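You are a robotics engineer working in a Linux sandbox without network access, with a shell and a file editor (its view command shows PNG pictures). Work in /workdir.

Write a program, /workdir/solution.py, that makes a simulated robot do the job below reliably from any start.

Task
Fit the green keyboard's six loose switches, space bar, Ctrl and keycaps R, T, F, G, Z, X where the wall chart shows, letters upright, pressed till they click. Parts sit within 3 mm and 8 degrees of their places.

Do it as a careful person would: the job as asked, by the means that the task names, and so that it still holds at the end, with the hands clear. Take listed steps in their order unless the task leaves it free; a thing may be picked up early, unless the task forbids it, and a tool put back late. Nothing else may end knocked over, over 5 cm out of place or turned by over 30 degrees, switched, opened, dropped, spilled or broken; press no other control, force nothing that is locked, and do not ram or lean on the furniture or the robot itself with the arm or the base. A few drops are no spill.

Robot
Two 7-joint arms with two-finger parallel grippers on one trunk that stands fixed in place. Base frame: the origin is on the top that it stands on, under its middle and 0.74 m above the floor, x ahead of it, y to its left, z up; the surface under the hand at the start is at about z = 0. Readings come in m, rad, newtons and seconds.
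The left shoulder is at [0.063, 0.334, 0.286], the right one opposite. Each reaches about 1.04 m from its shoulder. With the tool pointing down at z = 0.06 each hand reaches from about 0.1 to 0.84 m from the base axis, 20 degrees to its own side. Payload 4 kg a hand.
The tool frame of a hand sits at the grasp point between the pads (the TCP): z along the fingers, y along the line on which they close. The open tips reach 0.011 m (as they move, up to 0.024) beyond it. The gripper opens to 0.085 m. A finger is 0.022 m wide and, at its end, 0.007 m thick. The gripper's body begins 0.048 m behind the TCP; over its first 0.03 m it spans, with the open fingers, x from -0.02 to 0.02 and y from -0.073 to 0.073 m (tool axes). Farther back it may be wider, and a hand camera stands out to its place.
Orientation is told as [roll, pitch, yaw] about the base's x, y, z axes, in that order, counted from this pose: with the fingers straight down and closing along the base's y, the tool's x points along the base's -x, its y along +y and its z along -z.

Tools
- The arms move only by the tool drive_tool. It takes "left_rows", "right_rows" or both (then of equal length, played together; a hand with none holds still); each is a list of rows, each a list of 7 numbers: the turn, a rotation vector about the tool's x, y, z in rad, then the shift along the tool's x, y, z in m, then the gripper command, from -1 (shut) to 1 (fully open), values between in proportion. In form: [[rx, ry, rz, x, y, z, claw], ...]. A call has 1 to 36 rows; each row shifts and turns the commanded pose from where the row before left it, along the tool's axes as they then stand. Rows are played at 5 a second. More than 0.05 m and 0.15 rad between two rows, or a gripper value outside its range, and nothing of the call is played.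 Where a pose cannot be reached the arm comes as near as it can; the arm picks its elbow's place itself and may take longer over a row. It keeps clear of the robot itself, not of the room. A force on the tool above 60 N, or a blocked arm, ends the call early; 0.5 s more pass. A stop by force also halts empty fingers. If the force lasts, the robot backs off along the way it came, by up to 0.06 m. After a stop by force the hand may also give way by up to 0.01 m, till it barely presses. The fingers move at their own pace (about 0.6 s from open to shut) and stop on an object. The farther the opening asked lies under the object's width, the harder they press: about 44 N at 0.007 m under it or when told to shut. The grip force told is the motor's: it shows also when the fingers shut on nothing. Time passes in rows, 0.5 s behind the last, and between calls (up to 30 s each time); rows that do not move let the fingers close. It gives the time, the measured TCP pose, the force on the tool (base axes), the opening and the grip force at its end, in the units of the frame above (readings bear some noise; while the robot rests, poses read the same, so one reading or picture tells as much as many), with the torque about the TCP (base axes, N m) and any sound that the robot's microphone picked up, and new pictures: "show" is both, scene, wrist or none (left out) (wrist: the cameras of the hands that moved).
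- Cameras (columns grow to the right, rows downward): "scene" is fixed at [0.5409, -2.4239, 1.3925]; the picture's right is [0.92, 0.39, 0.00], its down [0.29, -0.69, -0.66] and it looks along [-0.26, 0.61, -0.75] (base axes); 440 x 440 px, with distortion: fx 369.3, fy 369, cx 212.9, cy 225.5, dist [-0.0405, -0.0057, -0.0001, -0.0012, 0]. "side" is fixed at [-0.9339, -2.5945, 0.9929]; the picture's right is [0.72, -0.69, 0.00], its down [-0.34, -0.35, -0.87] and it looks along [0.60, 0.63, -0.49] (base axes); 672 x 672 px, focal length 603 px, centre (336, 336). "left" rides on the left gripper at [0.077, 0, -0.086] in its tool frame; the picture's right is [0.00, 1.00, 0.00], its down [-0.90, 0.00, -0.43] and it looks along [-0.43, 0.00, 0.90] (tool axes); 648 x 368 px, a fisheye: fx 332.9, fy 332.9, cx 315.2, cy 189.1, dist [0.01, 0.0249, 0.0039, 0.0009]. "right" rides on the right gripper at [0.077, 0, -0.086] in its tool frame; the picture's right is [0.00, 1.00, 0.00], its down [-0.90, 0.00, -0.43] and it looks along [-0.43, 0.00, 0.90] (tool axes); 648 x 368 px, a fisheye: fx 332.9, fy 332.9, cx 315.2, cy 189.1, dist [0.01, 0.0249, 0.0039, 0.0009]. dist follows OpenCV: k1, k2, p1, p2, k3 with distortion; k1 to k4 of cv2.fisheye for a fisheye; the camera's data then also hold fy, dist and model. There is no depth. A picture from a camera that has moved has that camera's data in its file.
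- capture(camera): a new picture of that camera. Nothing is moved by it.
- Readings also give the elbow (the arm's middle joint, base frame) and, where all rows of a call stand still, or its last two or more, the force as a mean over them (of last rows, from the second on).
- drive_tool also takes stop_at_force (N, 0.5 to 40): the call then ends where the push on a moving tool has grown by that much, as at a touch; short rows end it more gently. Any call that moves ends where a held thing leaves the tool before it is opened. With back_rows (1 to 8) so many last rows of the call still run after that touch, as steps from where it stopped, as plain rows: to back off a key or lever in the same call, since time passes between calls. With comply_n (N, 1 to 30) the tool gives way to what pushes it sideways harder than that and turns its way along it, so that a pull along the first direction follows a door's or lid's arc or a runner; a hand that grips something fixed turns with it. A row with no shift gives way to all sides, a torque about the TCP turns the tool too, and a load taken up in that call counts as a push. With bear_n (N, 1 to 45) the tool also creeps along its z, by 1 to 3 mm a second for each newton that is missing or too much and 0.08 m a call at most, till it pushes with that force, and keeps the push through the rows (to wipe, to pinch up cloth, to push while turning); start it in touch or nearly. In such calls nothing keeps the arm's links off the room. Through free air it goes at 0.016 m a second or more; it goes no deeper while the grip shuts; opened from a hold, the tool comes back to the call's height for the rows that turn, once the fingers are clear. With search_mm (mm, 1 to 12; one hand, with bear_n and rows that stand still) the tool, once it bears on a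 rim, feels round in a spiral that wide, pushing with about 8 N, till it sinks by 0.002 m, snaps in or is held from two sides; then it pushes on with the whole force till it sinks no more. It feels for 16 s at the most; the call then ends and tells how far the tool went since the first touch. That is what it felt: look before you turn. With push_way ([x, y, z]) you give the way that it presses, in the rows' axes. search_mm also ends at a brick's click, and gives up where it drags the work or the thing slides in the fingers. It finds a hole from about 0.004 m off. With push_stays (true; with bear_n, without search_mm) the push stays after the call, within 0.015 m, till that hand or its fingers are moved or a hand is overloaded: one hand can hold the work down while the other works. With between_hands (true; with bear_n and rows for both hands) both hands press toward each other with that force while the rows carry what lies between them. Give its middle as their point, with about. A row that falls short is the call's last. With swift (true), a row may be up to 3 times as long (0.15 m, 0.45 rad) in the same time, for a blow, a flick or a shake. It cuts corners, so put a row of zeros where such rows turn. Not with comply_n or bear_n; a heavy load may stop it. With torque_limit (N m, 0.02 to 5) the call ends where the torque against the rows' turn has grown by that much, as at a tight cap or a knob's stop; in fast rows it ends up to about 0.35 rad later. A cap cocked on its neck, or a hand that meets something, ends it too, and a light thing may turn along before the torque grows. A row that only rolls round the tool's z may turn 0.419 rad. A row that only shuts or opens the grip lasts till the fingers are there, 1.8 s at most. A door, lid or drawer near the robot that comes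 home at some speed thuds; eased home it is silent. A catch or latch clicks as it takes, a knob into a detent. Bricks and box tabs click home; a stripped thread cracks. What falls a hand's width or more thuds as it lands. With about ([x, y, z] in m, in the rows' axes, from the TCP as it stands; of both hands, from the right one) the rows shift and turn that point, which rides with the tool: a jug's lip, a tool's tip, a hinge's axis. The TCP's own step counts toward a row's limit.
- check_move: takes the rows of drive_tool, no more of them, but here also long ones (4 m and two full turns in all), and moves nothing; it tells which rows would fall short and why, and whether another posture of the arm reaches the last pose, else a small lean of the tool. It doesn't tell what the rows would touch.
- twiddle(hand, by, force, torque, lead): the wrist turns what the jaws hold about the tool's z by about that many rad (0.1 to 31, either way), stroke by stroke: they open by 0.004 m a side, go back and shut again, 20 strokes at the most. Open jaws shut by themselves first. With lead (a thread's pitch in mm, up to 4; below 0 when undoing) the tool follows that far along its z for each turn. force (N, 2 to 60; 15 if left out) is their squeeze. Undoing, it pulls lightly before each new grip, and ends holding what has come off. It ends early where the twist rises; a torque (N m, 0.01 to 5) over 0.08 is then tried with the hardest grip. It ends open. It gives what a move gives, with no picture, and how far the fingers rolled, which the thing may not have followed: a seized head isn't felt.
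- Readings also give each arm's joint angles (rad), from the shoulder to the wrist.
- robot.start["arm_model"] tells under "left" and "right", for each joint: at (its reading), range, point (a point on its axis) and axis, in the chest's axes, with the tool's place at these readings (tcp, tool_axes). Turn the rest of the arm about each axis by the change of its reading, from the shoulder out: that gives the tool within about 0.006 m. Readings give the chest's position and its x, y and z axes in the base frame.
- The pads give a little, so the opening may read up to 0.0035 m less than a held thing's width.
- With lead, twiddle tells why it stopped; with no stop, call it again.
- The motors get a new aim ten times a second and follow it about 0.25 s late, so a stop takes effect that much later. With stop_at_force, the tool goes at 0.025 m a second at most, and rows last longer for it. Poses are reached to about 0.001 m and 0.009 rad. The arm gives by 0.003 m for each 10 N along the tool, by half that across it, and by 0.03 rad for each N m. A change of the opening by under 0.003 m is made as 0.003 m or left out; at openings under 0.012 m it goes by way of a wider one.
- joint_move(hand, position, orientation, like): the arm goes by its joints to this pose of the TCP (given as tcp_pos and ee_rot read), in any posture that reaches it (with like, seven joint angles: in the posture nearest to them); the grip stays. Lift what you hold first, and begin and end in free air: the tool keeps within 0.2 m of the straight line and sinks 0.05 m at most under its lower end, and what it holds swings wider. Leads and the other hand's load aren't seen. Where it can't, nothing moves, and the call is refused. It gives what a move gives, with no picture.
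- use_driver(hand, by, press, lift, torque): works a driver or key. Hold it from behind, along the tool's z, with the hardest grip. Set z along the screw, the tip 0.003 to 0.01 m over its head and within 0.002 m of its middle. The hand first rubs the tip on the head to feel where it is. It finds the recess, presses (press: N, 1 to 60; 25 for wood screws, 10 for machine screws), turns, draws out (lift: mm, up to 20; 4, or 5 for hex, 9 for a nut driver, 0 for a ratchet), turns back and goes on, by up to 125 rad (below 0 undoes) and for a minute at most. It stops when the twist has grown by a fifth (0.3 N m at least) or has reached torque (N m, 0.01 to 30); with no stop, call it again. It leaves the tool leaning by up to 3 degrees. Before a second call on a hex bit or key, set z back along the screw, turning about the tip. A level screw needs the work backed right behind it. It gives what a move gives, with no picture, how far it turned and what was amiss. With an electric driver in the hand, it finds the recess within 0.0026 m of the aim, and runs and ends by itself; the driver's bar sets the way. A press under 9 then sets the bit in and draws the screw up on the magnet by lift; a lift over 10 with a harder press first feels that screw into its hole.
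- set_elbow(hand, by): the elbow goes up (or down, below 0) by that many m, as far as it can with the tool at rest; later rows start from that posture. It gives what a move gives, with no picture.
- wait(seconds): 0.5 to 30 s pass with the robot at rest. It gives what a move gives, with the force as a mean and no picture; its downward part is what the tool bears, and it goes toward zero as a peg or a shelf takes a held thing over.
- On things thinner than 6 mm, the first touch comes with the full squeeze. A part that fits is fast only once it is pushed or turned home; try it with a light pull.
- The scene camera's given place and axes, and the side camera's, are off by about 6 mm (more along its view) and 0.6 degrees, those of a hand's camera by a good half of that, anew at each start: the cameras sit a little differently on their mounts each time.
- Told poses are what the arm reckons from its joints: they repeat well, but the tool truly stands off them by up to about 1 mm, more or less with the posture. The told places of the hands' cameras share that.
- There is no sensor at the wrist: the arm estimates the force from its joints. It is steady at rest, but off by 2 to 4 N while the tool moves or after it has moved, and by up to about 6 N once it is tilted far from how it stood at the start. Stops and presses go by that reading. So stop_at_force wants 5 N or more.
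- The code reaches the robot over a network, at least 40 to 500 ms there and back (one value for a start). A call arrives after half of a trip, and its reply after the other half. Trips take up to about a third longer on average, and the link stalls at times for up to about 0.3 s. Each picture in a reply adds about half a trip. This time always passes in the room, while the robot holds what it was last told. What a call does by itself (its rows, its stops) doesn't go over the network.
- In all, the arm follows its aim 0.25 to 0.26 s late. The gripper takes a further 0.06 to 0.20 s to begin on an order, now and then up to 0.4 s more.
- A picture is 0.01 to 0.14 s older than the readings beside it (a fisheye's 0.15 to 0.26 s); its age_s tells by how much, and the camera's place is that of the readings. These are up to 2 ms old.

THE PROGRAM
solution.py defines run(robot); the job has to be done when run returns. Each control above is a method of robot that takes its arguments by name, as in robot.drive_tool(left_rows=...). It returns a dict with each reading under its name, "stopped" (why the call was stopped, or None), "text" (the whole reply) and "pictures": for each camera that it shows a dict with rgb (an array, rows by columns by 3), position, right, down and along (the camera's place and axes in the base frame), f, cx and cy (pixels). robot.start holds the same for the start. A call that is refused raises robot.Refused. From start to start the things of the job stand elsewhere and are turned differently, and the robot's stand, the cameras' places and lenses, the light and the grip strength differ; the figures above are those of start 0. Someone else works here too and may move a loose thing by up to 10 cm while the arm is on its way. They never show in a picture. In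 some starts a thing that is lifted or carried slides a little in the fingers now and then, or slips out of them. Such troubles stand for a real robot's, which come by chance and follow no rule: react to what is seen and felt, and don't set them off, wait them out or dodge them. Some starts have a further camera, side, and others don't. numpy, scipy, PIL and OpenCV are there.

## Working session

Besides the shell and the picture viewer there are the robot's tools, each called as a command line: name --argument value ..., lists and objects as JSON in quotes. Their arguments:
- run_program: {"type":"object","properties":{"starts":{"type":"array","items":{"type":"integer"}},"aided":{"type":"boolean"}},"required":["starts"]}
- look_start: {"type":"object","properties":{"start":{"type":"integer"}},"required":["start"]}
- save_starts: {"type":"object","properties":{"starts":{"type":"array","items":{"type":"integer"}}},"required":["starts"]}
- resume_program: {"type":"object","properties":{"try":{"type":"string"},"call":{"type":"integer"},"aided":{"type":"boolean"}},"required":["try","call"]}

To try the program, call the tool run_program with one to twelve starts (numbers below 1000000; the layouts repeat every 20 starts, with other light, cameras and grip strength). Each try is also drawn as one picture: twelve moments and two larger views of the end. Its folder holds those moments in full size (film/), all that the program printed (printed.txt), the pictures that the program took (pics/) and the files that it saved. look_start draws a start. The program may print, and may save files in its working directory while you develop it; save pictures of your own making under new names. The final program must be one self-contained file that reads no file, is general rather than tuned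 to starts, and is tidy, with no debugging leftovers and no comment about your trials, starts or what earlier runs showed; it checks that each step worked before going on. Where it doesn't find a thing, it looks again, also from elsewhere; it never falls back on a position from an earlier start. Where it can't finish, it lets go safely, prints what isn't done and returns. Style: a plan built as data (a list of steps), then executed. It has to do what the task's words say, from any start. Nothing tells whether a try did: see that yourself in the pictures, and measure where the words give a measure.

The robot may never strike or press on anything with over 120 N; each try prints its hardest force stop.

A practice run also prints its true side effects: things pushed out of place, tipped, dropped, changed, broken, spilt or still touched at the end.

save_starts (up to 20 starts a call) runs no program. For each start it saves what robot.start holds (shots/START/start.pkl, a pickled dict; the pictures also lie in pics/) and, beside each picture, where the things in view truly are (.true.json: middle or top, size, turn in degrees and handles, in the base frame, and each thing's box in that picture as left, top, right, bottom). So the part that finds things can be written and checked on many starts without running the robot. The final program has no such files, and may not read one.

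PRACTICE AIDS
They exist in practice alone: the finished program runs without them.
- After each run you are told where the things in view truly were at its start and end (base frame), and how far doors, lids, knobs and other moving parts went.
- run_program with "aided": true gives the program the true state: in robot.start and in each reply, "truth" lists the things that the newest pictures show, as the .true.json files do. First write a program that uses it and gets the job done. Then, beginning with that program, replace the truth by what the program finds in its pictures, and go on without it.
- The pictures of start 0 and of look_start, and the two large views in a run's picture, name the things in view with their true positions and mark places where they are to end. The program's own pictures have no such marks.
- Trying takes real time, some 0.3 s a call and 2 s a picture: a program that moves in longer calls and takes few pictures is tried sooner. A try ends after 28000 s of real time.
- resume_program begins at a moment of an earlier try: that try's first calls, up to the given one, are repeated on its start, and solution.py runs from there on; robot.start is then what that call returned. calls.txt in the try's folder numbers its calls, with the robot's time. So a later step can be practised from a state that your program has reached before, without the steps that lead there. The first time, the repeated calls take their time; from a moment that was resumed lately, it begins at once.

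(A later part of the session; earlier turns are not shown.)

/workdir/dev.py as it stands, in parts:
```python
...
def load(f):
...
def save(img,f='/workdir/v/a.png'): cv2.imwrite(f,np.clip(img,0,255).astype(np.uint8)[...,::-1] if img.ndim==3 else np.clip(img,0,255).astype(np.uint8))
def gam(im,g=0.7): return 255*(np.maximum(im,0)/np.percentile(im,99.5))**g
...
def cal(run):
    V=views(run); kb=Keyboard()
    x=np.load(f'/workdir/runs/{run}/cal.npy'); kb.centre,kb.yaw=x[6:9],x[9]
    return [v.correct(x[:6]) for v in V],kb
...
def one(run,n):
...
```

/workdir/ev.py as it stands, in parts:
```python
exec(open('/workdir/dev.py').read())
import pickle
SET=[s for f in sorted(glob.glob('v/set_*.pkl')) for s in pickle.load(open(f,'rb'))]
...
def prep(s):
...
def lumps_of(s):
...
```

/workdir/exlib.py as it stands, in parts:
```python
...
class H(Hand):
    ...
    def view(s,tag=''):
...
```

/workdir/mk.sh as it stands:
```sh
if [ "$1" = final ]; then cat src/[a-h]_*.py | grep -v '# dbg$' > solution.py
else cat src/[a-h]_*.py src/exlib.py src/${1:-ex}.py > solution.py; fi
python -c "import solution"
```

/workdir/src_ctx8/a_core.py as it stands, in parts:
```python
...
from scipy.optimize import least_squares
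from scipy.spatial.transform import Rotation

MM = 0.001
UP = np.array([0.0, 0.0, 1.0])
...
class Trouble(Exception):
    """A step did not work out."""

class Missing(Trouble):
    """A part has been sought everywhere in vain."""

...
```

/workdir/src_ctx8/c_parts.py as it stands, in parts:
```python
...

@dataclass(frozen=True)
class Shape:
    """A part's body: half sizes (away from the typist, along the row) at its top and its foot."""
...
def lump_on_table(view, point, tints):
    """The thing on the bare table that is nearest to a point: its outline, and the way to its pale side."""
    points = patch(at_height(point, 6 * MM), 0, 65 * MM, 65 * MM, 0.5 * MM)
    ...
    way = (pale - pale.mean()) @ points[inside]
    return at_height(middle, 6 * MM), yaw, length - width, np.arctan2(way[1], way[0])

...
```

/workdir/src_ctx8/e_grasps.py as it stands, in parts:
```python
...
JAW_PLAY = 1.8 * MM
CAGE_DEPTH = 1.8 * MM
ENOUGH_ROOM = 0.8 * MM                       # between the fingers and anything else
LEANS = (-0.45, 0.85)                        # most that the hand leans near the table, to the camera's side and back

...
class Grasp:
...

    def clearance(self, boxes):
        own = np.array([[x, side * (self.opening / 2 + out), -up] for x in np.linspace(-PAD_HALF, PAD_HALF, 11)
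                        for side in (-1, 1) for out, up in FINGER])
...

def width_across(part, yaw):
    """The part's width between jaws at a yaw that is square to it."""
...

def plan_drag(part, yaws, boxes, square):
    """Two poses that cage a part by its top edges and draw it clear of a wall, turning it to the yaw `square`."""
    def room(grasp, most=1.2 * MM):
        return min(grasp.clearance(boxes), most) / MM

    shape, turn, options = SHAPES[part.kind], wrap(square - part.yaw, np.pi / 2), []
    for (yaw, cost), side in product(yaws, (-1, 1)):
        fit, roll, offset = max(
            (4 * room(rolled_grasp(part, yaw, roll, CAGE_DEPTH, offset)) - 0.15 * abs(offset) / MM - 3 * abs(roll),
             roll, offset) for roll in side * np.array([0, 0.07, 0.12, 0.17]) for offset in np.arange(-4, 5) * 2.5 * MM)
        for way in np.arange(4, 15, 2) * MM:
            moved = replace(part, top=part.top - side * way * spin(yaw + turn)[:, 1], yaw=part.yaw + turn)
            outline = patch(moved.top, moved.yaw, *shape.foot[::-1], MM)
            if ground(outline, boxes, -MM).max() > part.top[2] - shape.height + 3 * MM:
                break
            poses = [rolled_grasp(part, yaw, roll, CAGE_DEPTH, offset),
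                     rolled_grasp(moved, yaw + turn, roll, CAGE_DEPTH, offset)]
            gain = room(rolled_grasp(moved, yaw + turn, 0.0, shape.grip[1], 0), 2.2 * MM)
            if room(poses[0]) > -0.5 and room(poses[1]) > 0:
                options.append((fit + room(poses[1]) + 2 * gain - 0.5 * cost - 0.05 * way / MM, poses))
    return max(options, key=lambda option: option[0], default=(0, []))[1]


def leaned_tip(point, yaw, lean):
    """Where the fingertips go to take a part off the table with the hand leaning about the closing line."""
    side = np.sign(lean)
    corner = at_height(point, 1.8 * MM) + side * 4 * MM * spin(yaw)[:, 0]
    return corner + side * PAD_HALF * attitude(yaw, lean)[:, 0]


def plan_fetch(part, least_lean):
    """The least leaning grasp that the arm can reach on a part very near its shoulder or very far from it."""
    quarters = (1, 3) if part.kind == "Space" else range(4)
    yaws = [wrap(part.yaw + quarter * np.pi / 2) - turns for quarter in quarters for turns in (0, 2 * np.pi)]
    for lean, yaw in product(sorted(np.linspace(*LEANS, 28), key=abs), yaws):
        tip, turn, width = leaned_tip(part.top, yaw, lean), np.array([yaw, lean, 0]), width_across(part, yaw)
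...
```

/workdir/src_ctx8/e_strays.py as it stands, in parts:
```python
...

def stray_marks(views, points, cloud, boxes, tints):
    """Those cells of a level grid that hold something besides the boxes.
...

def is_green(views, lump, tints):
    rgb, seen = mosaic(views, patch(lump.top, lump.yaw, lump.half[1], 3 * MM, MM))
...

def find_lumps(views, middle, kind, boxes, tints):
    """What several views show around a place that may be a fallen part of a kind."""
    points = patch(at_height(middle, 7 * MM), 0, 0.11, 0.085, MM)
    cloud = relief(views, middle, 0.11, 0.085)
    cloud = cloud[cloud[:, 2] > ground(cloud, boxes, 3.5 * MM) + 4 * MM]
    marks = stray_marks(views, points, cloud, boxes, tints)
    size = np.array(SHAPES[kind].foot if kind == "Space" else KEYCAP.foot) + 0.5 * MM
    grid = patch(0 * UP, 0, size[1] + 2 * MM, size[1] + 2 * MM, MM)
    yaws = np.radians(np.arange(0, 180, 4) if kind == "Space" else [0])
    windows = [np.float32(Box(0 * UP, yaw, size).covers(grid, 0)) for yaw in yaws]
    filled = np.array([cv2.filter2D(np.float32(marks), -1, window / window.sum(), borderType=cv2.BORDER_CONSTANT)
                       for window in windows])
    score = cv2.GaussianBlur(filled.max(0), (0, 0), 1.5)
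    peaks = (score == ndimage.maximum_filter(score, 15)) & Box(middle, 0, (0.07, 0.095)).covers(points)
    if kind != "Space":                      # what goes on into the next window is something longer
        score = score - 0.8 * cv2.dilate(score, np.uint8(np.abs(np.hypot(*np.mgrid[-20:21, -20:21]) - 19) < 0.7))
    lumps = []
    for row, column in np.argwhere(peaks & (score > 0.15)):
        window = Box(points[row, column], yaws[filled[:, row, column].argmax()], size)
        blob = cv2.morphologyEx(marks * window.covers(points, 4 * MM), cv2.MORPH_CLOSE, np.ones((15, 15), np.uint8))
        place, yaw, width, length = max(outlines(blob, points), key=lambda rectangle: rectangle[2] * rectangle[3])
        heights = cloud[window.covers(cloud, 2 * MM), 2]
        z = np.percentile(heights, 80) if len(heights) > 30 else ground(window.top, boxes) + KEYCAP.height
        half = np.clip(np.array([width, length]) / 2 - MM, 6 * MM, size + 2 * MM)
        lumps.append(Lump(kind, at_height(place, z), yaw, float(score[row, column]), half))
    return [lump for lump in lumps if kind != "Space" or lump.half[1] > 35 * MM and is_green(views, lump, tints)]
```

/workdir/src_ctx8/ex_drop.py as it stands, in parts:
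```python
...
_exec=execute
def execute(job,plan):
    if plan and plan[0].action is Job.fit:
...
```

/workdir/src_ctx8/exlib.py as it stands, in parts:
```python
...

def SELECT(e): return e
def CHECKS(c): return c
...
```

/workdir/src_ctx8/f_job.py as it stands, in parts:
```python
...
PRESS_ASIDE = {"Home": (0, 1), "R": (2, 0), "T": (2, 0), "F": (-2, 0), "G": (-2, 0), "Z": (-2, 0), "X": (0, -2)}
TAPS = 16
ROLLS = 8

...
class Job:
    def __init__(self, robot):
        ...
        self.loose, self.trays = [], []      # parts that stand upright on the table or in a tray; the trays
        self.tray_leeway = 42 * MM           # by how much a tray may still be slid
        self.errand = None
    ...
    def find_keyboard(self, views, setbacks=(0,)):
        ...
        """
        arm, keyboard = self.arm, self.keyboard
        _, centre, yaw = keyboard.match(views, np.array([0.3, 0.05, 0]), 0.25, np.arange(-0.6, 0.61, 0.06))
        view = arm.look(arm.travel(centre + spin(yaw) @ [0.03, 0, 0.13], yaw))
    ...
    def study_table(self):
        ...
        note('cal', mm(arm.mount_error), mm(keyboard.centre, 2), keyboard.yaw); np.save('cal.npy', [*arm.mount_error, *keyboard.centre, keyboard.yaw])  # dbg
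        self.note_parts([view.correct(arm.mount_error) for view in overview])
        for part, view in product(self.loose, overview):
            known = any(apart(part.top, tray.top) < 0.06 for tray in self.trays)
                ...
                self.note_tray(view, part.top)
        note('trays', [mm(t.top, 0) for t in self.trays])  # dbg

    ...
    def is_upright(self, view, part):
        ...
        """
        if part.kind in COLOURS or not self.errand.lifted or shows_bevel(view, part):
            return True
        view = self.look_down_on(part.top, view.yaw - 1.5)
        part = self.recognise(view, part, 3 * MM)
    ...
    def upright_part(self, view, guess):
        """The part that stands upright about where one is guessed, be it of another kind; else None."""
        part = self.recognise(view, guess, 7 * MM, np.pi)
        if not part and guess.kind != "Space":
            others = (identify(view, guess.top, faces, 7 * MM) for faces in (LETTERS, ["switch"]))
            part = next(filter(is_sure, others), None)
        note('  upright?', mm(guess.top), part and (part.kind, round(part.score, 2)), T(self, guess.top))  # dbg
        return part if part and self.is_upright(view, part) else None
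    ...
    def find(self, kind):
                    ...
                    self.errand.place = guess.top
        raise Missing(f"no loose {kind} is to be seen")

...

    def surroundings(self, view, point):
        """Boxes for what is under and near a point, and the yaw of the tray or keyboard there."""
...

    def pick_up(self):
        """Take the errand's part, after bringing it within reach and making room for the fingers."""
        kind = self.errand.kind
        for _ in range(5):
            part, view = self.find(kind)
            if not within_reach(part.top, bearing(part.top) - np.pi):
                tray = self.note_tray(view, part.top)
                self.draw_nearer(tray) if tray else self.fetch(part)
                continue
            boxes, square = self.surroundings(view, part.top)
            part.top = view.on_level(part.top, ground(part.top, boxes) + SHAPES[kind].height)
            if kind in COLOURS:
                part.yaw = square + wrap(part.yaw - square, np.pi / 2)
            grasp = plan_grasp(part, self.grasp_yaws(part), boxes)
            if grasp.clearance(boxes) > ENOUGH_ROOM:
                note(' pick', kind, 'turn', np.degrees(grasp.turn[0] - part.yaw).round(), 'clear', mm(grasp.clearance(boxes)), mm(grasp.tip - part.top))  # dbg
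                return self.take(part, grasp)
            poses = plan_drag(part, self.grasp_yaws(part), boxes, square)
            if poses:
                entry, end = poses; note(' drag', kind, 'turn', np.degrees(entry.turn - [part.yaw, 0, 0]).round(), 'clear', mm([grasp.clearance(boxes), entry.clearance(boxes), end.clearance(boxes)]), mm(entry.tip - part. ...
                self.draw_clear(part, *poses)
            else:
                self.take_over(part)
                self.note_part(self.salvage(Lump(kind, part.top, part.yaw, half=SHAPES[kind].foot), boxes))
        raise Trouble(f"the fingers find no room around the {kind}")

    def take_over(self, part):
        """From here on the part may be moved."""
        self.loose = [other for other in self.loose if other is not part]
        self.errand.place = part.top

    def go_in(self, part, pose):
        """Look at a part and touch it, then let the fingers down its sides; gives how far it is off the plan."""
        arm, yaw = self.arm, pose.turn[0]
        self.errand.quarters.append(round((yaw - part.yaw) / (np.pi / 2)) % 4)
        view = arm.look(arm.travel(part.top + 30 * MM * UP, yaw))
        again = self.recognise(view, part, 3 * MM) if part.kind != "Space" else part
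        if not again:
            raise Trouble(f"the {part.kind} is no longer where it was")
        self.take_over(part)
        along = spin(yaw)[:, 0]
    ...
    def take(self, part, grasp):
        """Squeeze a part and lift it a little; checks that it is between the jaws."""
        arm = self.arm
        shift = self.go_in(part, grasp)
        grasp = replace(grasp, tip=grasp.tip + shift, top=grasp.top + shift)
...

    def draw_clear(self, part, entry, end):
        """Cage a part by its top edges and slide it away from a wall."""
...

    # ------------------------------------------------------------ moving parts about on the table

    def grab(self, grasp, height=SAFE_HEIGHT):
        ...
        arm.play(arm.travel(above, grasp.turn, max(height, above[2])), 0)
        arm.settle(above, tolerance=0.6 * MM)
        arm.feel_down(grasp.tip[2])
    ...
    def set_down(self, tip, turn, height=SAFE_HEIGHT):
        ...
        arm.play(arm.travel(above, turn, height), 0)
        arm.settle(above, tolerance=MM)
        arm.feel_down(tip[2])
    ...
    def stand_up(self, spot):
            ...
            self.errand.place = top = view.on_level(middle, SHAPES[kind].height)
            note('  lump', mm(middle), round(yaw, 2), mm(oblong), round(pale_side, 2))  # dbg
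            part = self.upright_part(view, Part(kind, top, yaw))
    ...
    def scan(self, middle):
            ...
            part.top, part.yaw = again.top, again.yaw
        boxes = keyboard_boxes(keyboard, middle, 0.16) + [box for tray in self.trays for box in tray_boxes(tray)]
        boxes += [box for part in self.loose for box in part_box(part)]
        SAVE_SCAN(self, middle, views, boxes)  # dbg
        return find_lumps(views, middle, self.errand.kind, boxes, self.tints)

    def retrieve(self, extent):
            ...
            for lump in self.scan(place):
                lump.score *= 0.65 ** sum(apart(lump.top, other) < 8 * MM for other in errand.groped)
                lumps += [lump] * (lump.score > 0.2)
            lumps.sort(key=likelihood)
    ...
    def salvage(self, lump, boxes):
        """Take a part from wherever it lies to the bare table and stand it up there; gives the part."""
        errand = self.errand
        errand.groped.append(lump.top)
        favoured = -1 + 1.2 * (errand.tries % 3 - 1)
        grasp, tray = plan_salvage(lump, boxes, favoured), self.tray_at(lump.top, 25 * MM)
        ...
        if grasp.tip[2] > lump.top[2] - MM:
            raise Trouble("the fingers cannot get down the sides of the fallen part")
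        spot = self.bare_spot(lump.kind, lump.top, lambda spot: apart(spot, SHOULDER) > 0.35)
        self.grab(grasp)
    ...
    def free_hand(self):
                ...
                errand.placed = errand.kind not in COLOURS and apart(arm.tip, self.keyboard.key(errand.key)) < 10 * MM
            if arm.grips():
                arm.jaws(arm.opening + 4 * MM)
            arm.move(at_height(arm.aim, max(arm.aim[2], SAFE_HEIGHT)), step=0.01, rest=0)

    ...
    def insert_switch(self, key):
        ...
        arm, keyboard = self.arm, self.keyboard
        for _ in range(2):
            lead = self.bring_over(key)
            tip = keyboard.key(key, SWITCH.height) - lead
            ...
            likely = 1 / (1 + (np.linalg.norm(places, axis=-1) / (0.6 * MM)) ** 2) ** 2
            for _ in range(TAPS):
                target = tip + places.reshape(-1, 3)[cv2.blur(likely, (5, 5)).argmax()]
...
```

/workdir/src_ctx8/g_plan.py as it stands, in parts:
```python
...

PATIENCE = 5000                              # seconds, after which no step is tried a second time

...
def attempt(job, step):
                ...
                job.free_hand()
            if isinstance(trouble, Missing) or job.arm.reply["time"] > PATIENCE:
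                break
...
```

```bash
cd /workdir && cat > /tmp/p1.py <<'EOF'
import re
def sub(path, old, new, count=1):
    s=open(path).read()
    assert s.count(old)>=1, (path, old[:60])
    assert count!=1 or s.count(old)==1, (path, 'many', old[:60])
    open(path,'w').write(s.replace(old,new))
def between(path, start, end, new):
    s=open(path).read(); a=s.index(start); b=s.index(end,a) if end else len(s)
    open(path,'w').write(s[:a]+new+s[b:])
EOF
cat > /tmp/e1.py <<'EOF'
exec(open('/tmp/p1.py').read())
A,C,G,S,F,P=('src/'+n+'.py' for n in('a_core','c_parts','e_grasps','e_strays','f_job','g_plan'))
sub(A,'''class Missing(Trouble):
    """A part has been sought everywhere in vain."""''','''class Impasse(Trouble):
    """A step cannot work out as things stand; it may once other parts are out of the way."""''')
sub(A,'from scipy.spatial.transform import Rotation','from scipy.spatial import KDTree\nfrom scipy.spatial.transform import Rotation')
sub(F,'raise Missing(','raise Impasse(')
sub(P,'isinstance(trouble, Missing)','isinstance(trouble, Impasse)')

# ---- grasps
sub(G,'''@dataclass
class Grasp:''','''def least_clearance(points, boxes, ways):
    """How near some points come to the boxes when they are shifted by each of the ways."""
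    return np.min([box.clearance(points + ways[..., None, :]).min(-1) for box in boxes], 0)


def body_clearance(part, boxes, ways=0 * UP):
    shape = SHAPES[part.kind]
    ring = outline(*shape.foot, 9)[0] @ spin(part.yaw).T
    return least_clearance(part.top + ring - (shape.height - 3 * MM) * UP, boxes, ways)


@dataclass
class Grasp:''')
between(G,'    def clearance(self, boxes):\n        own = np.array','def width_across','''    def clearance(self, boxes, ways=0 * UP):
        own = np.array([[x, side * (self.opening / 2 + out), -up] for x in np.linspace(-PAD_HALF, PAD_HALF, 11)
                        for side in (-1, 1) for out, up in FINGER])
        return least_clearance(self.tip + own @ attitude(*self.turn).T, boxes, ways)


''')
between(G,'def plan_drag','def leaned_tip','''def plan_drag(part, yaws, boxes, square):
    """How to cage a part by its top edges and draw it off a wall, turning it to the yaw `square`.

    Gives the grasp on the way in, the level one that pinches the part afterwards, and the part as it then stands.
    """
    def room(grasp, most=1.2 * MM):
        return min(grasp.clearance(boxes), most) / MM

    turn, options = wrap(square - part.yaw, np.pi / 2), []
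    for (yaw, cost), side in product(yaws, (-1, 1)):
        fit, roll, offset = max(
            (4 * room(rolled_grasp(part, yaw, roll, CAGE_DEPTH, offset)) - 0.15 * abs(offset) / MM - 3 * abs(roll),
             roll, offset) for roll in side * np.array([0, 0.07, 0.12, 0.17]) for offset in np.arange(-4, 5) * 2.5 * MM)
        entry = rolled_grasp(part, yaw, roll, CAGE_DEPTH, offset)
        for way in np.arange(15) * MM:
            moved = replace(part, top=part.top - side * way * spin(yaw + turn)[:, 1], yaw=part.yaw + turn)
            if room(entry) < -1 or way and body_clearance(moved, boxes) < 0:
                break
            pinch = replace(rolled_grasp(moved, yaw + turn, 0.0, CAGE_DEPTH, offset), opening=entry.width + MM)
            if pinch.clearance(boxes) > ENOUGH_ROOM:
                options.append((fit + room(pinch, 2 * MM) - 0.5 * cost - 0.05 * way / MM, (entry, pinch, moved)))
    return max(options, key=lambda option: option[0], default=(0, None))[1]


def plan_shift(part, pinch, yaws, boxes):
    """The way by which a pinched part comes to where the fingers can go deep down its sides; None if there is none."""
    ways, depth = patch(0 * UP, part.yaw, 11 * MM, 11 * MM, MM).reshape(-1, 3), SHAPES[part.kind].grip[1]
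    room = np.min([np.max([rolled_grasp(part, yaw, 0.0, depth, 0).clearance(boxes, ways) for yaw, _ in yaws], 0),
                   replace(pinch, opening=pinch.width + 4 * MM).clearance(boxes, ways) + 0.5 * MM,
                   body_clearance(part, boxes, ways)], 0)
    best = np.argmax(np.minimum(room, 3 * MM) - 0.03 * np.linalg.norm(ways, axis=1))
    return ways[best] if room[best] > ENOUGH_ROOM + 0.4 * MM else None


''')

# ---- pale side
sub(C,'''    """The thing on the bare table that is nearest to a point: its outline, and the way to its pale side."""''',
'''    """The thing on the bare table that is nearest to a point: its outline, and the way to a pale side if it has one."""''')
sub(C,'''    return at_height(middle, 6 * MM), yaw, length - width, np.arctan2(way[1], way[0])''',
'''    pale_side = np.arctan2(way[1], way[0]) if np.mean(pale > 1.35 * np.median(pale)) > 0.22 else None
    return at_height(middle, 6 * MM), yaw, length - width, pale_side''')
sub(F,'''            if kind in COLOURS:
                heading = pale_side + wrap(yaw - pale_side, np.pi / 2)''','''            if kind in COLOURS:              # on its side it shows its pale top; on its head it is tipped sideways
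                heading = forward if pale_side is None else pale_side
                heading += wrap(yaw - heading, np.pi / 2)''')
sub(F,"mm(oblong), round(pale_side, 2))","mm(oblong), pale_side and round(pale_side, 2))")

# ---- strays
between(S,'def stray_marks','def is_green','''def raised_marks(cloud, points, boxes):
    """The points of a cloud that cluster a little above the boxes, and the cells of a level grid that hold any."""
    height = cloud[:, 2] - ground(cloud, boxes, 3.5 * MM)
    cloud = cloud[(height > 4 * MM) & (height < 24 * MM)]
    cloud = cloud[KDTree(cloud).query_ball_point(cloud, 1.5 * MM, return_length=True) >= 7]
    cells = (points[0, 0] - cloud)[:, :2] / MM
    return cloud, np.float32(np.histogram2d(*cells.T, [np.arange(size + 1) - 0.5 for size in points.shape[:2]])[0] > 0)


def colour_marks(views, points, boxes, tints):
    """Those cells of a level grid over the table that have another colour than it in every view."""
    shown = np.array([view.shows(points) for view in views])
    colours = np.array([cv2.GaussianBlur(view.sample(points), (0, 0), 1) for view in views])
    odd = np.maximum(blueness(colours) - tints[0], greenness(colours) - tints[1]) > 0.22
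    odd = np.all(odd | ~shown, 0) & (shown.sum(0) >= 2) & (ground(points, boxes, 2 * MM) == 0)
    return cv2.morphologyEx(np.float32(odd), cv2.MORPH_OPEN, np.ones((5, 5), np.uint8))


''')
between(S,'def find_lumps',None,'''def find_lumps(views, middle, kind, boxes, tints):
    """What several views show around a place that may be a fallen part of a kind."""
    def weigh(marks, kernels):
        return np.array([cv2.filter2D(marks, -1, np.float32(kernel), borderType=cv2.BORDER_CONSTANT)
                         for kernel in kernels])

    points = patch(at_height(middle, 7 * MM), 0, 0.11, 0.085, MM)
    cloud, edges = raised_marks(relief(views, middle, 0.11, 0.085), points, boxes)
    colour = colour_marks(views, points, boxes, tints)
    half, yaws = np.array((KEYCAP if kind in COLOURS else SHAPES[kind]).foot), np.radians(np.arange(0, 180, 4))
    grid = patch(0 * UP, 0, half[1] + 5 * MM, half[1] + 5 * MM, MM)
    beyond = np.array([(np.abs(grid @ spin(yaw))[..., :2] - half).max(-1) / MM + 0.5 for yaw in yaws])
    windows = [window / window.sum() for window in beyond[:None if kind == "Space" else 1] < 1]
    score = weigh(np.maximum(0.5 * colour, cv2.dilate(edges, np.ones((3, 3), np.uint8))), windows).max(0)
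    score = cv2.GaussianBlur(score, (0, 0), 1.5)
    peaks = (score == ndimage.maximum_filter(score, 15)) & Box(middle, 0, (0.07, 0.095)).covers(points)
    if kind != "Space":                      # what goes on into the next window is something longer
        score = score - 0.8 * cv2.dilate(score, np.uint8(np.abs(np.hypot(*np.mgrid[-20:21, -20:21]) - 19) < 0.7))
    rims = np.exp(-(beyond / 1.2) ** 2) + 0.35 * (beyond < -1) - 0.5 * ((beyond > 2) & (beyond < 4.5))
    fits = weigh(cv2.GaussianBlur(edges, (0, 0), 0.8), rims) + 0.4 * weigh(colour, np.clip(1 - beyond, 0, 1))
    lumps = []
    for row, column in np.argwhere(peaks & (score > 0.15)):
        near = np.linalg.norm(points - points[row, column], axis=-1) < 7 * MM
        turn, cell = np.unravel_index(fits[:, near].argmax(), (len(yaws), near.sum()))
        window = Box(points[near][cell], yaws[turn], half)
        heights = cloud[window.covers(cloud), 2]
        z = np.percentile(heights, 80) if len(heights) > 20 else ground(window.top, boxes) + KEYCAP.height
        lumps.append(Lump(kind, at_height(window.top, z), window.yaw, float(score[row, column]), half))
    return [lump for lump in lumps if kind != "Space" or is_green(views, lump, tints)]
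''')
EOF
python /tmp/e1.py && cat > t6.py <<'EOF'
exec(open('/workdir/dev.py').read())
import time
job=Job.__new__(Job)
for run in ('025_start100','025_start103','025_start107'):
    V,kb=cal(run) if 0 else (None,Keyboard()); x=np.load(f'runs/{run}/cal.npy'); kb.centre,kb.yaw=x[6:9],x[9]; O=[one(run,k) for k in (1,2,3,4)]
    job.keyboard=kb; job.tints=table_tints(O); job.trays=[]; job.note_parts(O); allp=list(job.loose)
    for part in allp:
        if part.kind in('Space','Ctrl'): continue
        v=min((v for v in O if v.shows(part.top)),key=lambda v:apart(v.place,part.top))
        if not job.tray_at(part.top): job.note_tray(v,part.top)
    gone=[]
    for part in sorted(allp,key=lambda p:LETTERS.find(p.kind)):
        if part.kind in('Space','Ctrl'): continue
        job.errand=Errand(part.kind,part.kind if part.kind in LETTERS else '0'); tr=job.tray_at(part.top); gone.append(part)
        boxes=[b for o in allp if not any(o is g for g in gone) and apart(o.top,part.top)<0.06 for b in part_box(o)]+tray_boxes(tr)
        part=replace(part,top=at_height(part.top,TRAY_FLOOR+SHAPES[part.kind].height))
        if part.kind in COLOURS: part.yaw=tr.yaw+wrap(part.yaw-tr.yaw,np.pi/2)
        t=time.time(); g=plan_grasp(part,job.grasp_yaws(part),boxes); s=f"{part.kind} {mm((part.top-tr.top)@spin(tr.yaw),0)[:2]} {np.degrees(part.yaw-tr.yaw):.0f} direct q{np.degrees(g.turn[0]-part.yaw):.0f} c{mm(g.clearance(boxes))} {mm((g.tip-part.top)@spin(g.turn[0]),0)}"
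        if g.clearance(boxes)<ENOUGH_ROOM:
            a,b,m=plan_drag(part,job.grasp_yaws(part),boxes,tr.yaw); w=plan_shift(m,b,job.grasp_yaws(m),boxes)
            s+=f" DRAG {np.degrees(a.turn-[part.yaw,0,0]).round()} off {mm((a.tip-part.top)@spin(a.turn[0]),0)} c{mm([a.clearance(boxes),b.clearance(boxes)])} way {mm(b.top-a.top,0)}"
            if w is not None:
                m=replace(m,top=m.top+w); g=plan_grasp(m,job.grasp_yaws(m),boxes); s+=f" shift {mm(w,0)} then q{np.degrees(g.turn[0]-m.yaw):.0f} c{mm(g.clearance(boxes))}"
            s+=f" {time.time()-t:.1f}s"
        print(s)
EOF
python t6.py; python ev.py | cut -c1-2500
```

```text
loose Ctrl red red red F T brown red brown X R Z Space G
red [-18.  -4.] -15 direct q0 c1.8 [ 0.  0. -3.]
red [-17.  30.] -38 direct q0 c1.5 [ 5.  0. -3.]
red [-17. -36.] -6 direct q0 c0.9 [ 0.  0. -3.]
brown [14. -2.] 8 direct q0 c4.6 [ 0.  0. -3.]
red [16. 28.] 12 direct q0 c2.8 [ 0.  0. -3.]
brown [ 14. -37.] 6 direct q-90 c0.9 [ 0.  0. -3.]
R [-18.  35.] 22 direct q-0 c-0.9 [-2.  0. -3.] DRAG [-90.   0.  -4.] off [ 8. -0. -2.] c[1.3 2. ] way [ 5. -0.  0.] shift [ 1. -7.  0.] then q0 c2.1 0.7s
T [-18.  -0.] -3 direct q0 c2.1 [ 0.  0. -4.]
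F [-18. -32.] 18 direct q0 c-0.9 [ 0.  0. -3.] DRAG [ 0.  0. -4.] off [ 3. -0. -2.] c[1.3 2.9] way [0. 3. 0.] shift [0. 2. 0.] then q0 c3.6 0.6s
G [17. 35.] 10 direct q0 c-0.9 [ 0.  0. -3.] DRAG [0. 0. 4.] off [-10.   0.  -2.] c[1.3 2.1] way [-0. -5.  0.] shift [-8. -1.  0.] then q0 c1.1 0.5s
Z [19.  1.] 18 direct q-0 c2.4 [-3.  0. -4.]
X [ 17. -35.] 10 direct q-0 c-0.9 [ 0.  0. -3.] DRAG [-90.   0.   4.] off [-8.  0. -2.] c[1.3 2.6] way [-5.  0.  0.] shift [-2.  0.  0.] then q-90 c3.3 0.4s
loose Space red red red Ctrl F T brown brown red R X Z G
red [-18.  -3.] -11 direct q-0 c3.1 [ 0.  0. -3.]
red [-18.  32.] -35 direct q-0 c1.0 [ 5. -0. -3.]
red [-17. -35.] -0 direct q-0 c0.9 [ 0.  0. -3.]
brown [14.  1.] 11 direct q-0 c4.6 [ 0.  0. -3.]
brown [ 15. -36.] 9 direct q-0 c0.9 [ 0.  0. -3.]
red [15. 31.] 15 direct q-0 c0.9 [ 0.  0. -3.]
R [-19.  35.] 22 direct q-0 c-1.4 [ 0.  0. -3.] DRAG [-90.   0.  -0.] off [10.  0. -2.] c[0.5 2.1] way [7. 0. 0.] 0.6s
T [-20.  -0.] -7 direct q0 c2.1 [ 0.  0. -4.]
F [-20. -32.] 18 direct q0 c-0.9 [ 0.  0. -3.] DRAG [ 0.  0. -4.] off [ 3. -0. -2.] c[1.3 2.9] way [-0.  3.  0.] shift [-0.  2.  0.] then q-0 c3.6 0.6s
G [16. 35.] -10 direct q-0 c-0.9 [ 0.  0. -3.] DRAG [-90.   0.   4.] off [-0.  0. -2.] c[1.3 2. ] way [-3. -0.  0.] shift [-3. -0.  0.] then q-90 c3.7 0.5s
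Z [17.  1.] 15 direct q-0 c2.7 [ 0.  0. -4.]
X [ 15. -36.] 9 direct q-0 c-0.9 [ 0.  0. -3.] DRAG [-90.   0.   4.] off [ 0.  0. -2.] c[1.3 2.7] way [-3. -0.  0.] shift [-2. -0.  0.] then q-90 c3.4 0.4s
loose Space F Ctrl red red T red R X red brown brown Z G
red [-18.  32.] -35 direct q-0 c0.9 [ 2. -0. -3.]
red [-18.  -3.] -12 direct q0 c2.8 [ 0.  0. -3.]
red [-17. -35.] -2 direct q-0 c0.9 [ 0.  0. -3.]
red [15. 31.] 12 direct q-0 c0.9 [ 0.  0. -3.]
brown [14.  1.] 10 direct q0 c7.5 [ 0.  0. -3.]
brown [ 15. -35.] 8 direct q-0 c0.9 [ 0.  0. -3.]
R [-19.  35.] 22 direct q-0 c-1.5 [ 0.  0. -3.] DRAG [-90.   0.  -0.] off [10.  0. -2.] c[0.5 2.2] way [ 7. -0.  0.] 0.5s
T [-20.  -0.] -5 direct q0 c2.1 [ 0.  0. -4.]
F [-20. -32.] 18 direct q0 c-0.9 [ 0.  0. -3.] DRAG [ 0.  0. -4.] off [ 3. -0. -2.] c[1.2 2.9] way [0. 3. 0.] shift [0. 2. 0.] then q-0 c3.6 0.6s
G [15. 35.] -6 direct q0 c-0.9 [ 0.  0. -3.] DRAG [-90.   0.   4.] off [ 0.  0. -2.] c[1.3 2.1] way [-3.  0.  0.] shift [-3.  0.  0.] then q-90 c3.8 0.5s
Z [17.  1.] 16 direct q-0 c2.7 [ 0.  0. -4.]
X [ 15. -36.] 11 direct q-0 c-0.9 [ 0.  0. -3.] DRAG [-90.   0.   4.] off [-0.  0. -2.] c[1.3 2.7] way [-3.  0.  0.] shift [-2.  0.  0.] then q-90 c3.4 0.5s
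103 missed 6 >4mm 8 mean 2.07 weak 5
[('143', 107, 'red', 106, 4.1, 0.48, 16), ('145', 36, 'let', 60, 7.7, 0.51, 17), ('145', 46, 'bro', 0, None, None, None), ('145', 46, 'let', 0, 2.2, 0.24, 10), ('145', 69, 'bro', 0, None, None, None), ('145', 104, 'bro', 0, 1.2, 0.15, 11), ('145', 104, 'let', 0, None, None, None), ('145', 181, 'con', 15, 4.7, 0.46, 12), ('156', 95, 'bro', 0, 5.0, 0.56, 11), ('158', 202, 'let', 0, 4.5, 0.42, 30), ('158', 221, 'red', 144, 9.8, 0.29, 20), ('158', 252, 'red', 144, 3.8, 0.16, 15), ('158', 273, 'red', 144, 3.2, 0.17, 15), ('153', 95, 'red', 141, None, None, None), ('157', 156, 'red', 0, 10.0, 0.2, 12), ('157', 156, 'bro', 0, None, None, None), ('159', 83, 'red', 141, None, None, None), ('159', 134, 'let', 91, 6.7, 0.33, 26)]
heights [6, 6, 8, 9, 9, 9, 9, 9, 9, 9, 9, 9, 9, 9, 9, 9, 10, 10, 10, 10, 10, 10, 10, 10, 10, 10, 10, 10, 10, 10, 10, 10, 11, 11, 11, 11, 11, 11, 11, 11, 11, 11, 11, 11, 11, 11, 12, 12, 12, 12, 12, 12, 12, 12, 12, 12, 12, 12, 12, 12, 12, 12, 12, 12, 12, 12, 12, 13, 14, 14, 14, 14, 14, 14, 15, 15, 15, 15, 15, 16, 16, 16, 16, 16, 16, 16, 16, 16, 16, 17, 17, 17, 18, 20, 22, 26, 30]
87 [('143', 107, [432.0, -297.0, 10.0], 0.78, 0), ('146', 263, [512.0, -285.0, 10.0], 0.51, 0), ('146', 154, [512.0, -284.0, 12.0], 0.5, 0), ('146', 370, [512.0, -285.0, 10.0], 0.49, 0), ('145', 46, [407.0, -46.0, 15.0], 0.39, 0), ('157', 41, [325.0, -21.0, 18.0], 0.38, 0), ('159', 83, [393.0, 121.0, 16.0], 0.38, 0), ('152', 58, [448.0, 40.0, 23.0], 0.37, 0), ('157', 78, [331.0, 266.0, 18.0], 0.34, 0), ('152', 104, [469.0, 109.0, 6.0], 0.33, 0), ('143', 49, [208.0, -1.0, 6.0], 0.32, 0), ('143', 107, [502.0, -362.0, 10.0], 0.3, 0), ('152', 104, [446.0, 37.0, 23.0], 0.3, 0), ('158', 245, [587.0, 159.0, 6.0], 0.3, 0), ('158', 266, [588.0, 159.0, 6.0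], 0.3, 0), ('146', 123, [493.0, -18.0, 23.0], 0.3, 0), ('153', 86, [502.0, -315.0, 4.0], 0.29, 0), ('158', 176, [505.0, 102.0, 23.0], 0.28, 0), ('158', 245, [531.0, 90.0, 18.0], 0.28, 0), ('157', 114, [505.0, 50.0, 23.0], 0.28, 0), ('146', 123, [503.0, -52.0, 23.0], 0.27, 0), ('146', 174, [413.0, 38.0, 15.0], 0.27, 0), ('152', 80, [445.0, 35.0, 23.0], 0.26, 0), ('154', 54, [343.0, -91.0, 18.0], 0.26, 0), ('155', 101, [291.0, 334.0, 12.0], 0.26, 0), ('143', 74, [498.0, -9.0, 18.0], 0.25, 0), ('152', 182, [475.0, -201.0, 14.0], 0.25, 0), ('154', 150, [573.0, -172.0, 15.0], 0.25, 0), ('154', 150, [495.0, -24.0, 23.0], 0.25, 0), ('158', 18, [329.0, 257.0, 29.0], 0.25, 0), ('158', 154, [504.0, 103.0, 21.0], 0.25, 0), ('144', 49, [376.0, 90.0, 15.0], 0.25, 4), ('157', 131, [326.0, -28.0, 16.0], 0.25, 0), ('157', 138, [506.0, 49.0, 23.0], 0.25, 0), ('159', 83, [447.0, 39.0, 23.0], 0.25, 0), ('143', 42, [497.0, -10.0, 20.0], 0.24, 0), ('158', 202, [363.0, 243.0, 16.0], 0.24, 18), ('146', 213, [186.0, -1.0, 4.0], 0.24, 0), ('155', 50, [493.0, 129.0, 7.0], 0.24, 0), ('159', 65, [295.0, 11.0, 20.0], 0.24, 0), ('159', 112, [523.0, -133.0, 16.0], 0.24, 0), ('143', 42, [504.0, -50.0, 20.0], 0.23, 0), ('143', 74, [504.0, -50.0, 23.0], 0.23, 0), ('145', 75, [523.0, -176.0, 14.0], 0.23, 0), ('152', 58, [472.0, 103.0, 7.0], 0.23, 0)]
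```

```bash
cd /workdir && cat > /tmp/e2.py <<'EOF'
exec(open('/tmp/p1.py').read())
A,C,G,S,F,P=('src/'+n+'.py' for n in('a_core','c_parts','e_grasps','e_strays','f_job','g_plan'))
sub(G,"CAGE_DEPTH = 1.8 * MM\n","CAGE_DEPTH = 1.8 * MM\nHOP = 2.8 * MM * UP                          # lifts fingers that pinch a part over its neighbours\n")
sub(G,"replace(pinch, opening=pinch.width + 4 * MM).clearance(boxes, ways) + 0.5 * MM","replace(pinch, opening=pinch.width + 4 * MM).clearance(boxes, ways + HOP) + 0.5 * MM")

sub(F,'''        self.tray_leeway = 42 * MM ''','''        self.overview, self.own_boxes = [], []            # the table as first seen; the job's things on it then
        self.tray_leeway = 42 * MM ''')
sub(F,'''        self.note_parts([view.correct(arm.mount_error) for view in overview])
''','''        self.overview = [view.correct(arm.mount_error) for view in overview]
        self.note_parts(overview)
''')
sub(F,'''        note('trays',''','''        self.own_boxes = self.boxes_around(keyboard.centre)
        note('trays',''')
sub(F,'''        boxes = keyboard_boxes(keyboard, middle, 0.16) + [box for tray in self.trays for box in tray_boxes(tray)]
        boxes += [box for part in self.loose for box in part_box(part)]
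        SAVE_SCAN(self, middle, views, boxes)  # dbg
        return find_lumps(views, middle, self.errand.kind, boxes, self.tints)
''','''        boxes = self.boxes_around(middle)
        SAVE_SCAN(self, middle, views, boxes)  # dbg
        lumps = find_lumps(views, middle, self.errand.kind, boxes, self.tints)
        return [lump for lump in lumps if not self.is_foreign(lump)]

    def is_foreign(self, lump):
        """Whether a lump lies where the first survey saw neither the job's things nor bare table."""
        rgb, seen = mosaic(self.overview, patch(at_height(lump.top, 7 * MM), 0, 5 * MM, 5 * MM, MM))
        return np.mean(seen & is_table(rgb, self.tints)) < 0.7 and not ground(lump.top, self.own_boxes, 12 * MM)
''')
sub(F,"        arm, keyboard = self.arm, self.keyboard\n        views = [self.look_down_on(middle","        arm = self.arm\n        views = [self.look_down_on(middle")
sub(F,'''    def surroundings(self, view, point):''','''    def boxes_around(self, point):
        """Boxes for the keyboard, the trays and the loose parts as they were last seen."""
        boxes = keyboard_boxes(self.keyboard, point, 0.16) + [box for tray in self.trays for box in tray_boxes(tray)]
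        return boxes + [box for part in self.loose for box in part_box(part)]

    def surroundings(self, view, point):''')
sub(F,'''                lump.score *= 0.65 ** sum(apart(lump.top, other) < 8 * MM for other in errand.groped)
                lumps += [lump] * (lump.score > 0.2)''','''                lump.score *= 0.75 ** sum(apart(lump.top, other) < 8 * MM for other in errand.groped)
                lumps += [lump] * (lump.score > 0.16)''')
sub(F,'''        errand = self.errand
        errand.groped.append(lump.top)
''','''        errand = self.errand
''')
sub(F,'''            raise Trouble("the fingers cannot get down the sides of the fallen part")
''','''            raise Impasse("the fingers cannot get down the sides of the part")
        errand.groped.append(lump.top)
''')
sub(F,'''            if arm.grips():
                arm.jaws(arm.opening + 4 * MM)
            arm.move(at_height''','''            if arm.opening > 7 * MM and (arm.grips() or arm.tip[2] < SAFE_HEIGHT - 10 * MM):
                arm.jaws(arm.opening + 5 * MM)
            arm.move(at_height''')
sub(F,'''        for _ in range(2):
            lead = self.bring_over(key)''','''        for taps in (16, 32):
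            lead = self.bring_over(key)''')
sub(F,"range(TAPS)","range(taps)"); sub(F,"TAPS = 16\n","")
sub(F,'''        part = self.recognise(view, guess, 7 * MM, np.pi)
        if not part and guess.kind != "Space":
            others = (identify(view, guess.top, faces, 7 * MM) for faces in (LETTERS, ["switch"]))
            part = next(filter(is_sure, others), None)
''','''        part = self.recognise(view, guess, 10 * MM, np.pi)
        if not part and guess.kind != "Space":
            others = (identify(view, guess.top, faces, 7 * MM) for faces in (LETTERS, ["switch"]))
            part = next(filter(is_sure, others), None)
''')
sub(F,'''        if part.kind in COLOURS or not self.errand.lifted or shows_bevel(view, part):
            return True
''','''        if part.kind in COLOURS or not self.errand.lifted or shows_bevel(view, part):
            return part.kind not in COLOURS or not self.errand.lifted or part.score > 0.66
''')

between(F,'    def pick_up(self):','    def take_over','''    def pick_up(self):
        """Take the errand's part, after bringing it within reach and making room for the fingers."""
        kind = self.errand.kind
        for enough in ENOUGH_ROOM * np.array([1, 1, 0.6, 0.3, 0]):
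            part, view = self.find(kind)
            if not within_reach(part.top, bearing(part.top) - np.pi):
                tray = self.note_tray(view, part.top)
                self.draw_nearer(tray) if tray else self.fetch(part)
                continue
            boxes, square = self.surroundings(view, part.top)
            part.top = view.on_level(part.top, ground(part.top, boxes) + SHAPES[kind].height)
            if kind in COLOURS:
                part.yaw = square + wrap(part.yaw - square, np.pi / 2)
            grasp = plan_grasp(part, self.grasp_yaws(part), boxes)
            note(' pick', kind, 'turn', np.degrees(grasp.turn[0] - part.yaw).round(), 'clear', mm(grasp.clearance(boxes)), mm(grasp.tip - part.top))  # dbg
            if grasp.clearance(boxes) > enough:
                return self.take(part, grasp)
            self.make_room(part, boxes, square)
        raise Impasse(f"the fingers find no room around the {kind}")

    def make_room(self, part, boxes, square):
        """Move an upright part from where it is hemmed in: by a few mm if that will do, else to the bare table."""
        arm, drag = self.arm, plan_drag(part, self.grasp_yaws(part), boxes, square)
        if not drag:
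            self.take_over(part)
            return self.note_part(self.salvage(Lump(part.kind, part.top, part.yaw, half=SHAPES[part.kind].foot), boxes))
        entry, pinch, moved = drag
        way = plan_shift(moved, pinch, self.grasp_yaws(moved), boxes)
        note(' drag', np.degrees(entry.turn - [part.yaw, 0, 0]).round(), 'clear', mm([entry.clearance(boxes), pinch.clearance(boxes)]), mm(entry.tip - part.top), mm(pinch.top - entry.top), way is not None and mm(way))  # dbg
        if way is None:
            spot = self.bare_spot(part.kind, part.top, lambda spot: within_reach(spot, pinch.turn))
            way = at_height(spot, SHAPES[part.kind].height) - moved.top
        tip = self.draw_clear(part, entry, pinch)
        if np.linalg.norm(way) < 20 * MM:
            arm.move(tip + HOP, step=2 * MM, rest=0)
            arm.move(tip + HOP + way, step=3 * MM)
            self.let_go()
        else:
            self.errand.lifted = True
            self.set_down(tip + way, pinch.turn)
        self.note_part(replace(moved, top=moved.top + way))

''')
between(F,'    def draw_clear','    # ------------------------------------------------------------ moving parts about','''    def draw_clear(self, part, entry, pinch):
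        """Cage a part by its top edges, slide it away from a wall and pinch it; gives the fingertips' place."""
        arm = self.arm
        shift = self.go_in(part, entry)
        if arm.tip[2] > entry.tip[2] + shift[2] + 0.2 * MM:      # resting on the wall, the fingers would drag it along
            resting = arm.tip[2]
            arm.move(entry.tip + shift + 3 * MM * UP)
            arm.lower_to(at_height(entry.tip + shift, resting + 0.3 * MM))
            note('  eased', mm(arm.tip[2] - resting))  # dbg
        arm.jaws(entry.opening - 3 * MM, 2)
        tip = pinch.tip + shift
        arm.move(at_height(tip, arm.aim[2] - arm.trim[2]), [pinch.turn[0], *entry.turn[1:]], step=MM, rest=0)
        arm.move(tip, pinch.turn)
        arm.jaws(pinch.width - 3 * MM, 3)
        note('  pinch', mm(arm.axes.T @ (arm.tip - tip)), mm(arm.opening), arm.read("grip_force"), arm.read("contact_force"))  # dbg
        if not arm.grips():
            raise Trouble("the jaws did not close on the part")
        self.taken_at = replace(pinch, tip=tip, top=pinch.top + shift)
        return tip

''')
sub(F,"arm.settle(above, tolerance=MM)","arm.settle(above, tolerance=0.6 * MM)")

between(P,'PATIENCE =','\n\n\n@dataclass','PATIENCE = 3500                              # seconds, after which no step is tried a second time')
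between(P,'def execute',None,'''def execute(job, plan, rounds=1):
    """Take the steps in turn, then again those that failed; gives the steps left undone."""
    for _ in range(rounds):
        plan = [step for step in plan if not attempt(job, step)]
    return plan


def run(robot):
    job = Job(robot)
    preparation = [Step("park the left hand", Job.park_left_hand),
                   Step("read the wall chart", Job.read_chart),
                   Step("study the table", Job.study_table, tries=4)]
    undone = execute(job, preparation)
    if job.chart and preparation[-1] not in undone:
        switches = [Errand(colour, key) for key, colour in job.chart.items()]
        keycaps = [Errand(key, key) for key in ("Space", "Ctrl", *LETTERS)]
        groups = [[Step(f"fit the {errand}", Job.fit, (errand,), tries=5) for errand in errands]
                  for errands in (switches, keycaps)]
        groups = SELECT(job, groups)  # dbg
        undone = execute(job, [step for group in groups for step in execute(job, group, rounds=2)], rounds=2)
        checks = [Step(f"check the {step.arguments[0]}", Job.check, step.arguments, tries=2)
                  for group in groups for step in group if step not in undone]
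        checks = CHECKS(checks)  # dbg
        undone += execute(job, checks)
    else:
        undone.append(Step("fit the parts", Job.fit))
    undone += execute(job, [Step("move the hand clear", Job.withdraw)])
    print("Not done: " + "; ".join(step.name for step in undone) if undone else "All parts are fitted.")
''')
sub('src/exlib.py','def SELECT(e): return e','def SELECT(job,g): return g')
EOF
python /tmp/e2.py && python t6.py | grep '^R\|^G'; sh mk.sh; python chk.py
cat > ev5.py <<'EOF'
exec(open('/workdir/ev.py').read().split("if __name__")[0])
job=Job.__new__(Job); O={}; E=[]; F=[]; FF=0; lost=[]
for s in SET:
    run=s['run']
    if run not in O: O.clear(); O[run]=[one(run,k) for k in (1,2,3,4)]; first=[Box(*b) for b in s['boxes']]
    L,V,boxes=lumps_of(s); job.overview=O[run]; job.tints=s['tints']; job.own_boxes=first
    L=[l for l in L if l.score>0.16]; keep=[l for l in L if not job.is_foreign(l)]; FF+=len(L)-len(keep)
    tr=[np.array(t[1])*MM for t in s['truth']]
    lost+=[(run[-3:],s['pics'][-1],mm(l.top,0).tolist()) for l in L if all(l is not k for k in keep) and any(apart(t,l.top)<0.012 for t in tr)]
    F+=[(round(l.score,2),run[-3:],s['pics'][-1],s['kind'][:3],mm(l.top,0).tolist()) for l in keep if all(apart(t,l.top)>0.016 for t in tr)]
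    if s['kind']=='Space': print('Space',run,s['pics'][-1],s['near'],[(mm(l.top,0),round(l.yaw,2),round(l.score,2)) for l in keep])
print('filtered',FF,'true lost',lost); print(len(F),'of scans',len(SET),sorted(F)[::-1][:40])
EOF
python ev5.py
```

```text
R [-18.  35.] 22 direct q-0 c-0.9 [-2.  0. -3.] DRAG [-90.   0.  -4.] off [ 8. -0. -2.] c[1.3 2. ] way [ 5. -0.  0.] shift [ 1. -7.  0.] then q0 c2.1 0.7s
G [17. 35.] 10 direct q0 c-0.9 [ 0.  0. -3.] DRAG [0. 0. 4.] off [-10.   0.  -2.] c[1.3 2.1] way [-0. -5.  0.] shift [-8.  1.  0.] then q0 c0.8 0.5s
R [-19.  35.] 22 direct q-0 c-1.4 [ 0.  0. -3.] DRAG [-90.   0.  -0.] off [10.  0. -2.] c[0.5 2.1] way [7. 0. 0.] shift [ 0. -7.  0.] then q-0 c2.1 0.6s
G [16. 35.] -10 direct q-0 c-0.9 [ 0.  0. -3.] DRAG [-90.   0.   4.] off [-0.  0. -2.] c[1.3 2. ] way [-3. -0.  0.] shift [-3. -0.  0.] then q-90 c3.7 0.6s
R [-19.  35.] 22 direct q-0 c-1.5 [ 0.  0. -3.] DRAG [-90.   0.  -0.] off [10.  0. -2.] c[0.5 2.2] way [ 7. -0.  0.] shift [-0. -7.  0.] then q-0 c2.1 0.5s
G [15. 35.] -6 direct q0 c-0.9 [ 0.  0. -3.] DRAG [-90.   0.   4.] off [ 0.  0. -2.] c[1.3 2.1] way [-3.  0.  0.] shift [-3.  0.  0.] then q-90 c3.8 0.6s
undefined kind top
unused whole patterns
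unused ring socket_edges
unused eye fit_outline
unused colour chart_marks
unused key tints
unused paper tints
unused wall tray_boxes
unused depth plan_shift
unused z relief
unused total relief
unused shade slopes
unused grid find_lumps
unused cost grasp_yaws
[1112, 1325, 1493, 1507, 1580, 1597, 1724, 1811, 1909] 2086
Space 028_start156 81 [('space', [317.0, -225.0, 5.0], 0)] [(array([ 317., -227.,    6.]), np.float64(1.95), 0.67)]
Space 028_start158 128 [('space', [243.0, 201.0, 26.0], 16)] [(array([229., 258.,  32.]), np.float64(0.35), 0.36)]
filtered 89 true lost []
89 of scans 151 [(0.78, '143', 107, 'red', [432.0, -297.0, 10.0]), (0.39, '145', 46, 'R', [407.0, -46.0, 15.0]), (0.38, '159', 83, 'red', [393.0, 121.0, 16.0]), (0.38, '157', 41, 'red', [325.0, -21.0, 18.0]), (0.37, '152', 58, 'red', [448.0, 40.0, 23.0]), (0.36, '158', 128, 'Spa', [229.0, 258.0, 32.0]), (0.34, '157', 78, 'T', [331.0, 266.0, 18.0]), (0.33, '152', 104, 'red', [469.0, 109.0, 6.0]), (0.32, '143', 49, 'red', [208.0, -1.0, 6.0]), (0.3, '152', 104, 'red', [446.0, 37.0, 23.0]), (0.3, '146', 123, 'T', [493.0, -18.0, 23.0]), (0.27, '146', 174, 'T', [413.0, 38.0, 15.0]), (0.26, '154', 54, 'red', [343.0, -91.0, 18.0]), (0.26, '152', 80, 'red', [445.0, 35.0, 23.0]), (0.25, '158', 18, 'R', [329.0, 257.0, 29.0]), (0.25, '157', 131, 'red', [326.0, -28.0, 16.0]), (0.25, '154', 150, 'red', [495.0, -24.0, 23.0]), (0.25, '144', 49, 'red', [376.0, 90.0, 15.0]), (0.25, '143', 74, 'red', [498.0, -9.0, 18.0]), (0.24, '159', 112, 'red', [523.0, -133.0, 16.0]), (0.24, '159', 65, 'red', [295.0, 11.0, 20.0]), (0.24, '158', 202, 'G', [363.0, 243.0, 16.0]), (0.24, '146', 213, 'T', [186.0, -1.0, 4.0]), (0.24, '143', 42, 'red', [497.0, -10.0, 20.0]), (0.23, '157', 156, 'red', [438.0, -71.0, 23.0]), (0.23, '153', 40, 'R',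 [445.0, 190.0, 24.0]), (0.23, '152', 80, 'red', [473.0, 98.0, 7.0]), (0.23, '152', 58, 'red', [472.0, 103.0, 7.0]), (0.23, '146', 339, 'T', [496.0, -10.0, 18.0]), (0.23, '146', 65, 'T', [441.0, 3.0, 27.0]), (0.22, '158', 221, 'bro', [368.0, 155.0, 15.0]), (0.22, '158', 61, 'R', [332.0, 263.0, 14.0]), (0.22, '157', 156, 'red', [450.0, -51.0, 23.0]), (0.22, '156', 66, 'T', [282.0, 161.0, 14.0]), (0.22, '146', 249, 'T', [204.0, 331.0, 10.0]), (0.22, '146', 213, 'T', [164.0, 29.0, 4.0]), (0.21, '158', 260, 'bro', [384.0, 196.0, 18.0]), (0.21, '158', 18, 'R', [333.0, 221.0, 9.0]), (0.21, '157', 107, 'red', [341.0, 27.0, 16.0]), (0.21, '154', 95, 'G', [411.0, 52.0, 4.0])]
```

```bash
cd /workdir && cat > ev6.py <<'EOF'
exec(open('/workdir/ev.py').read().split("if __name__")[0])
Q=[('143',107,(432,-297)),('145',46,(407,-46)),('159',83,(393,121)),('157',41,(325,-21)),('152',58,(448,40)),('157',78,(331,266)),('152',104,(469,109)),('143',49,(208,-1)),('146',123,(493,-18)),('146',174,(413,38)),('154',54,(343,-91)),('158',18,(329,257)),('154',150,(495,-24)),('144',49,(376,90)),('159',112,(523,-133)),('158',128,(229,258))]
ims=[]
for r,n,p in Q:
    s=[s for s in SET if s['run'][-3:]==r and s['pics'][-1]==n][0]; V,boxes=prep(s); O=[one(s['run'],k) for k in (1,2,3,4)]
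    P=patch(np.array([*p,7])*MM,0,0.04,0.04,0.0005)
    for views in (V,O):
        im=gam(mosaic(views,P)[0]+1).clip(0,255).astype(np.uint8).copy(); cv2.circle(im,(80,80),18,(255,0,0),1); cv2.putText(im,f'{r}:{n}',(2,12),0,0.4,(0,0,255),1); ims.append(im)
save(grid(ims,8))
EOF
python ev6.py
```

```text
(no output)
```

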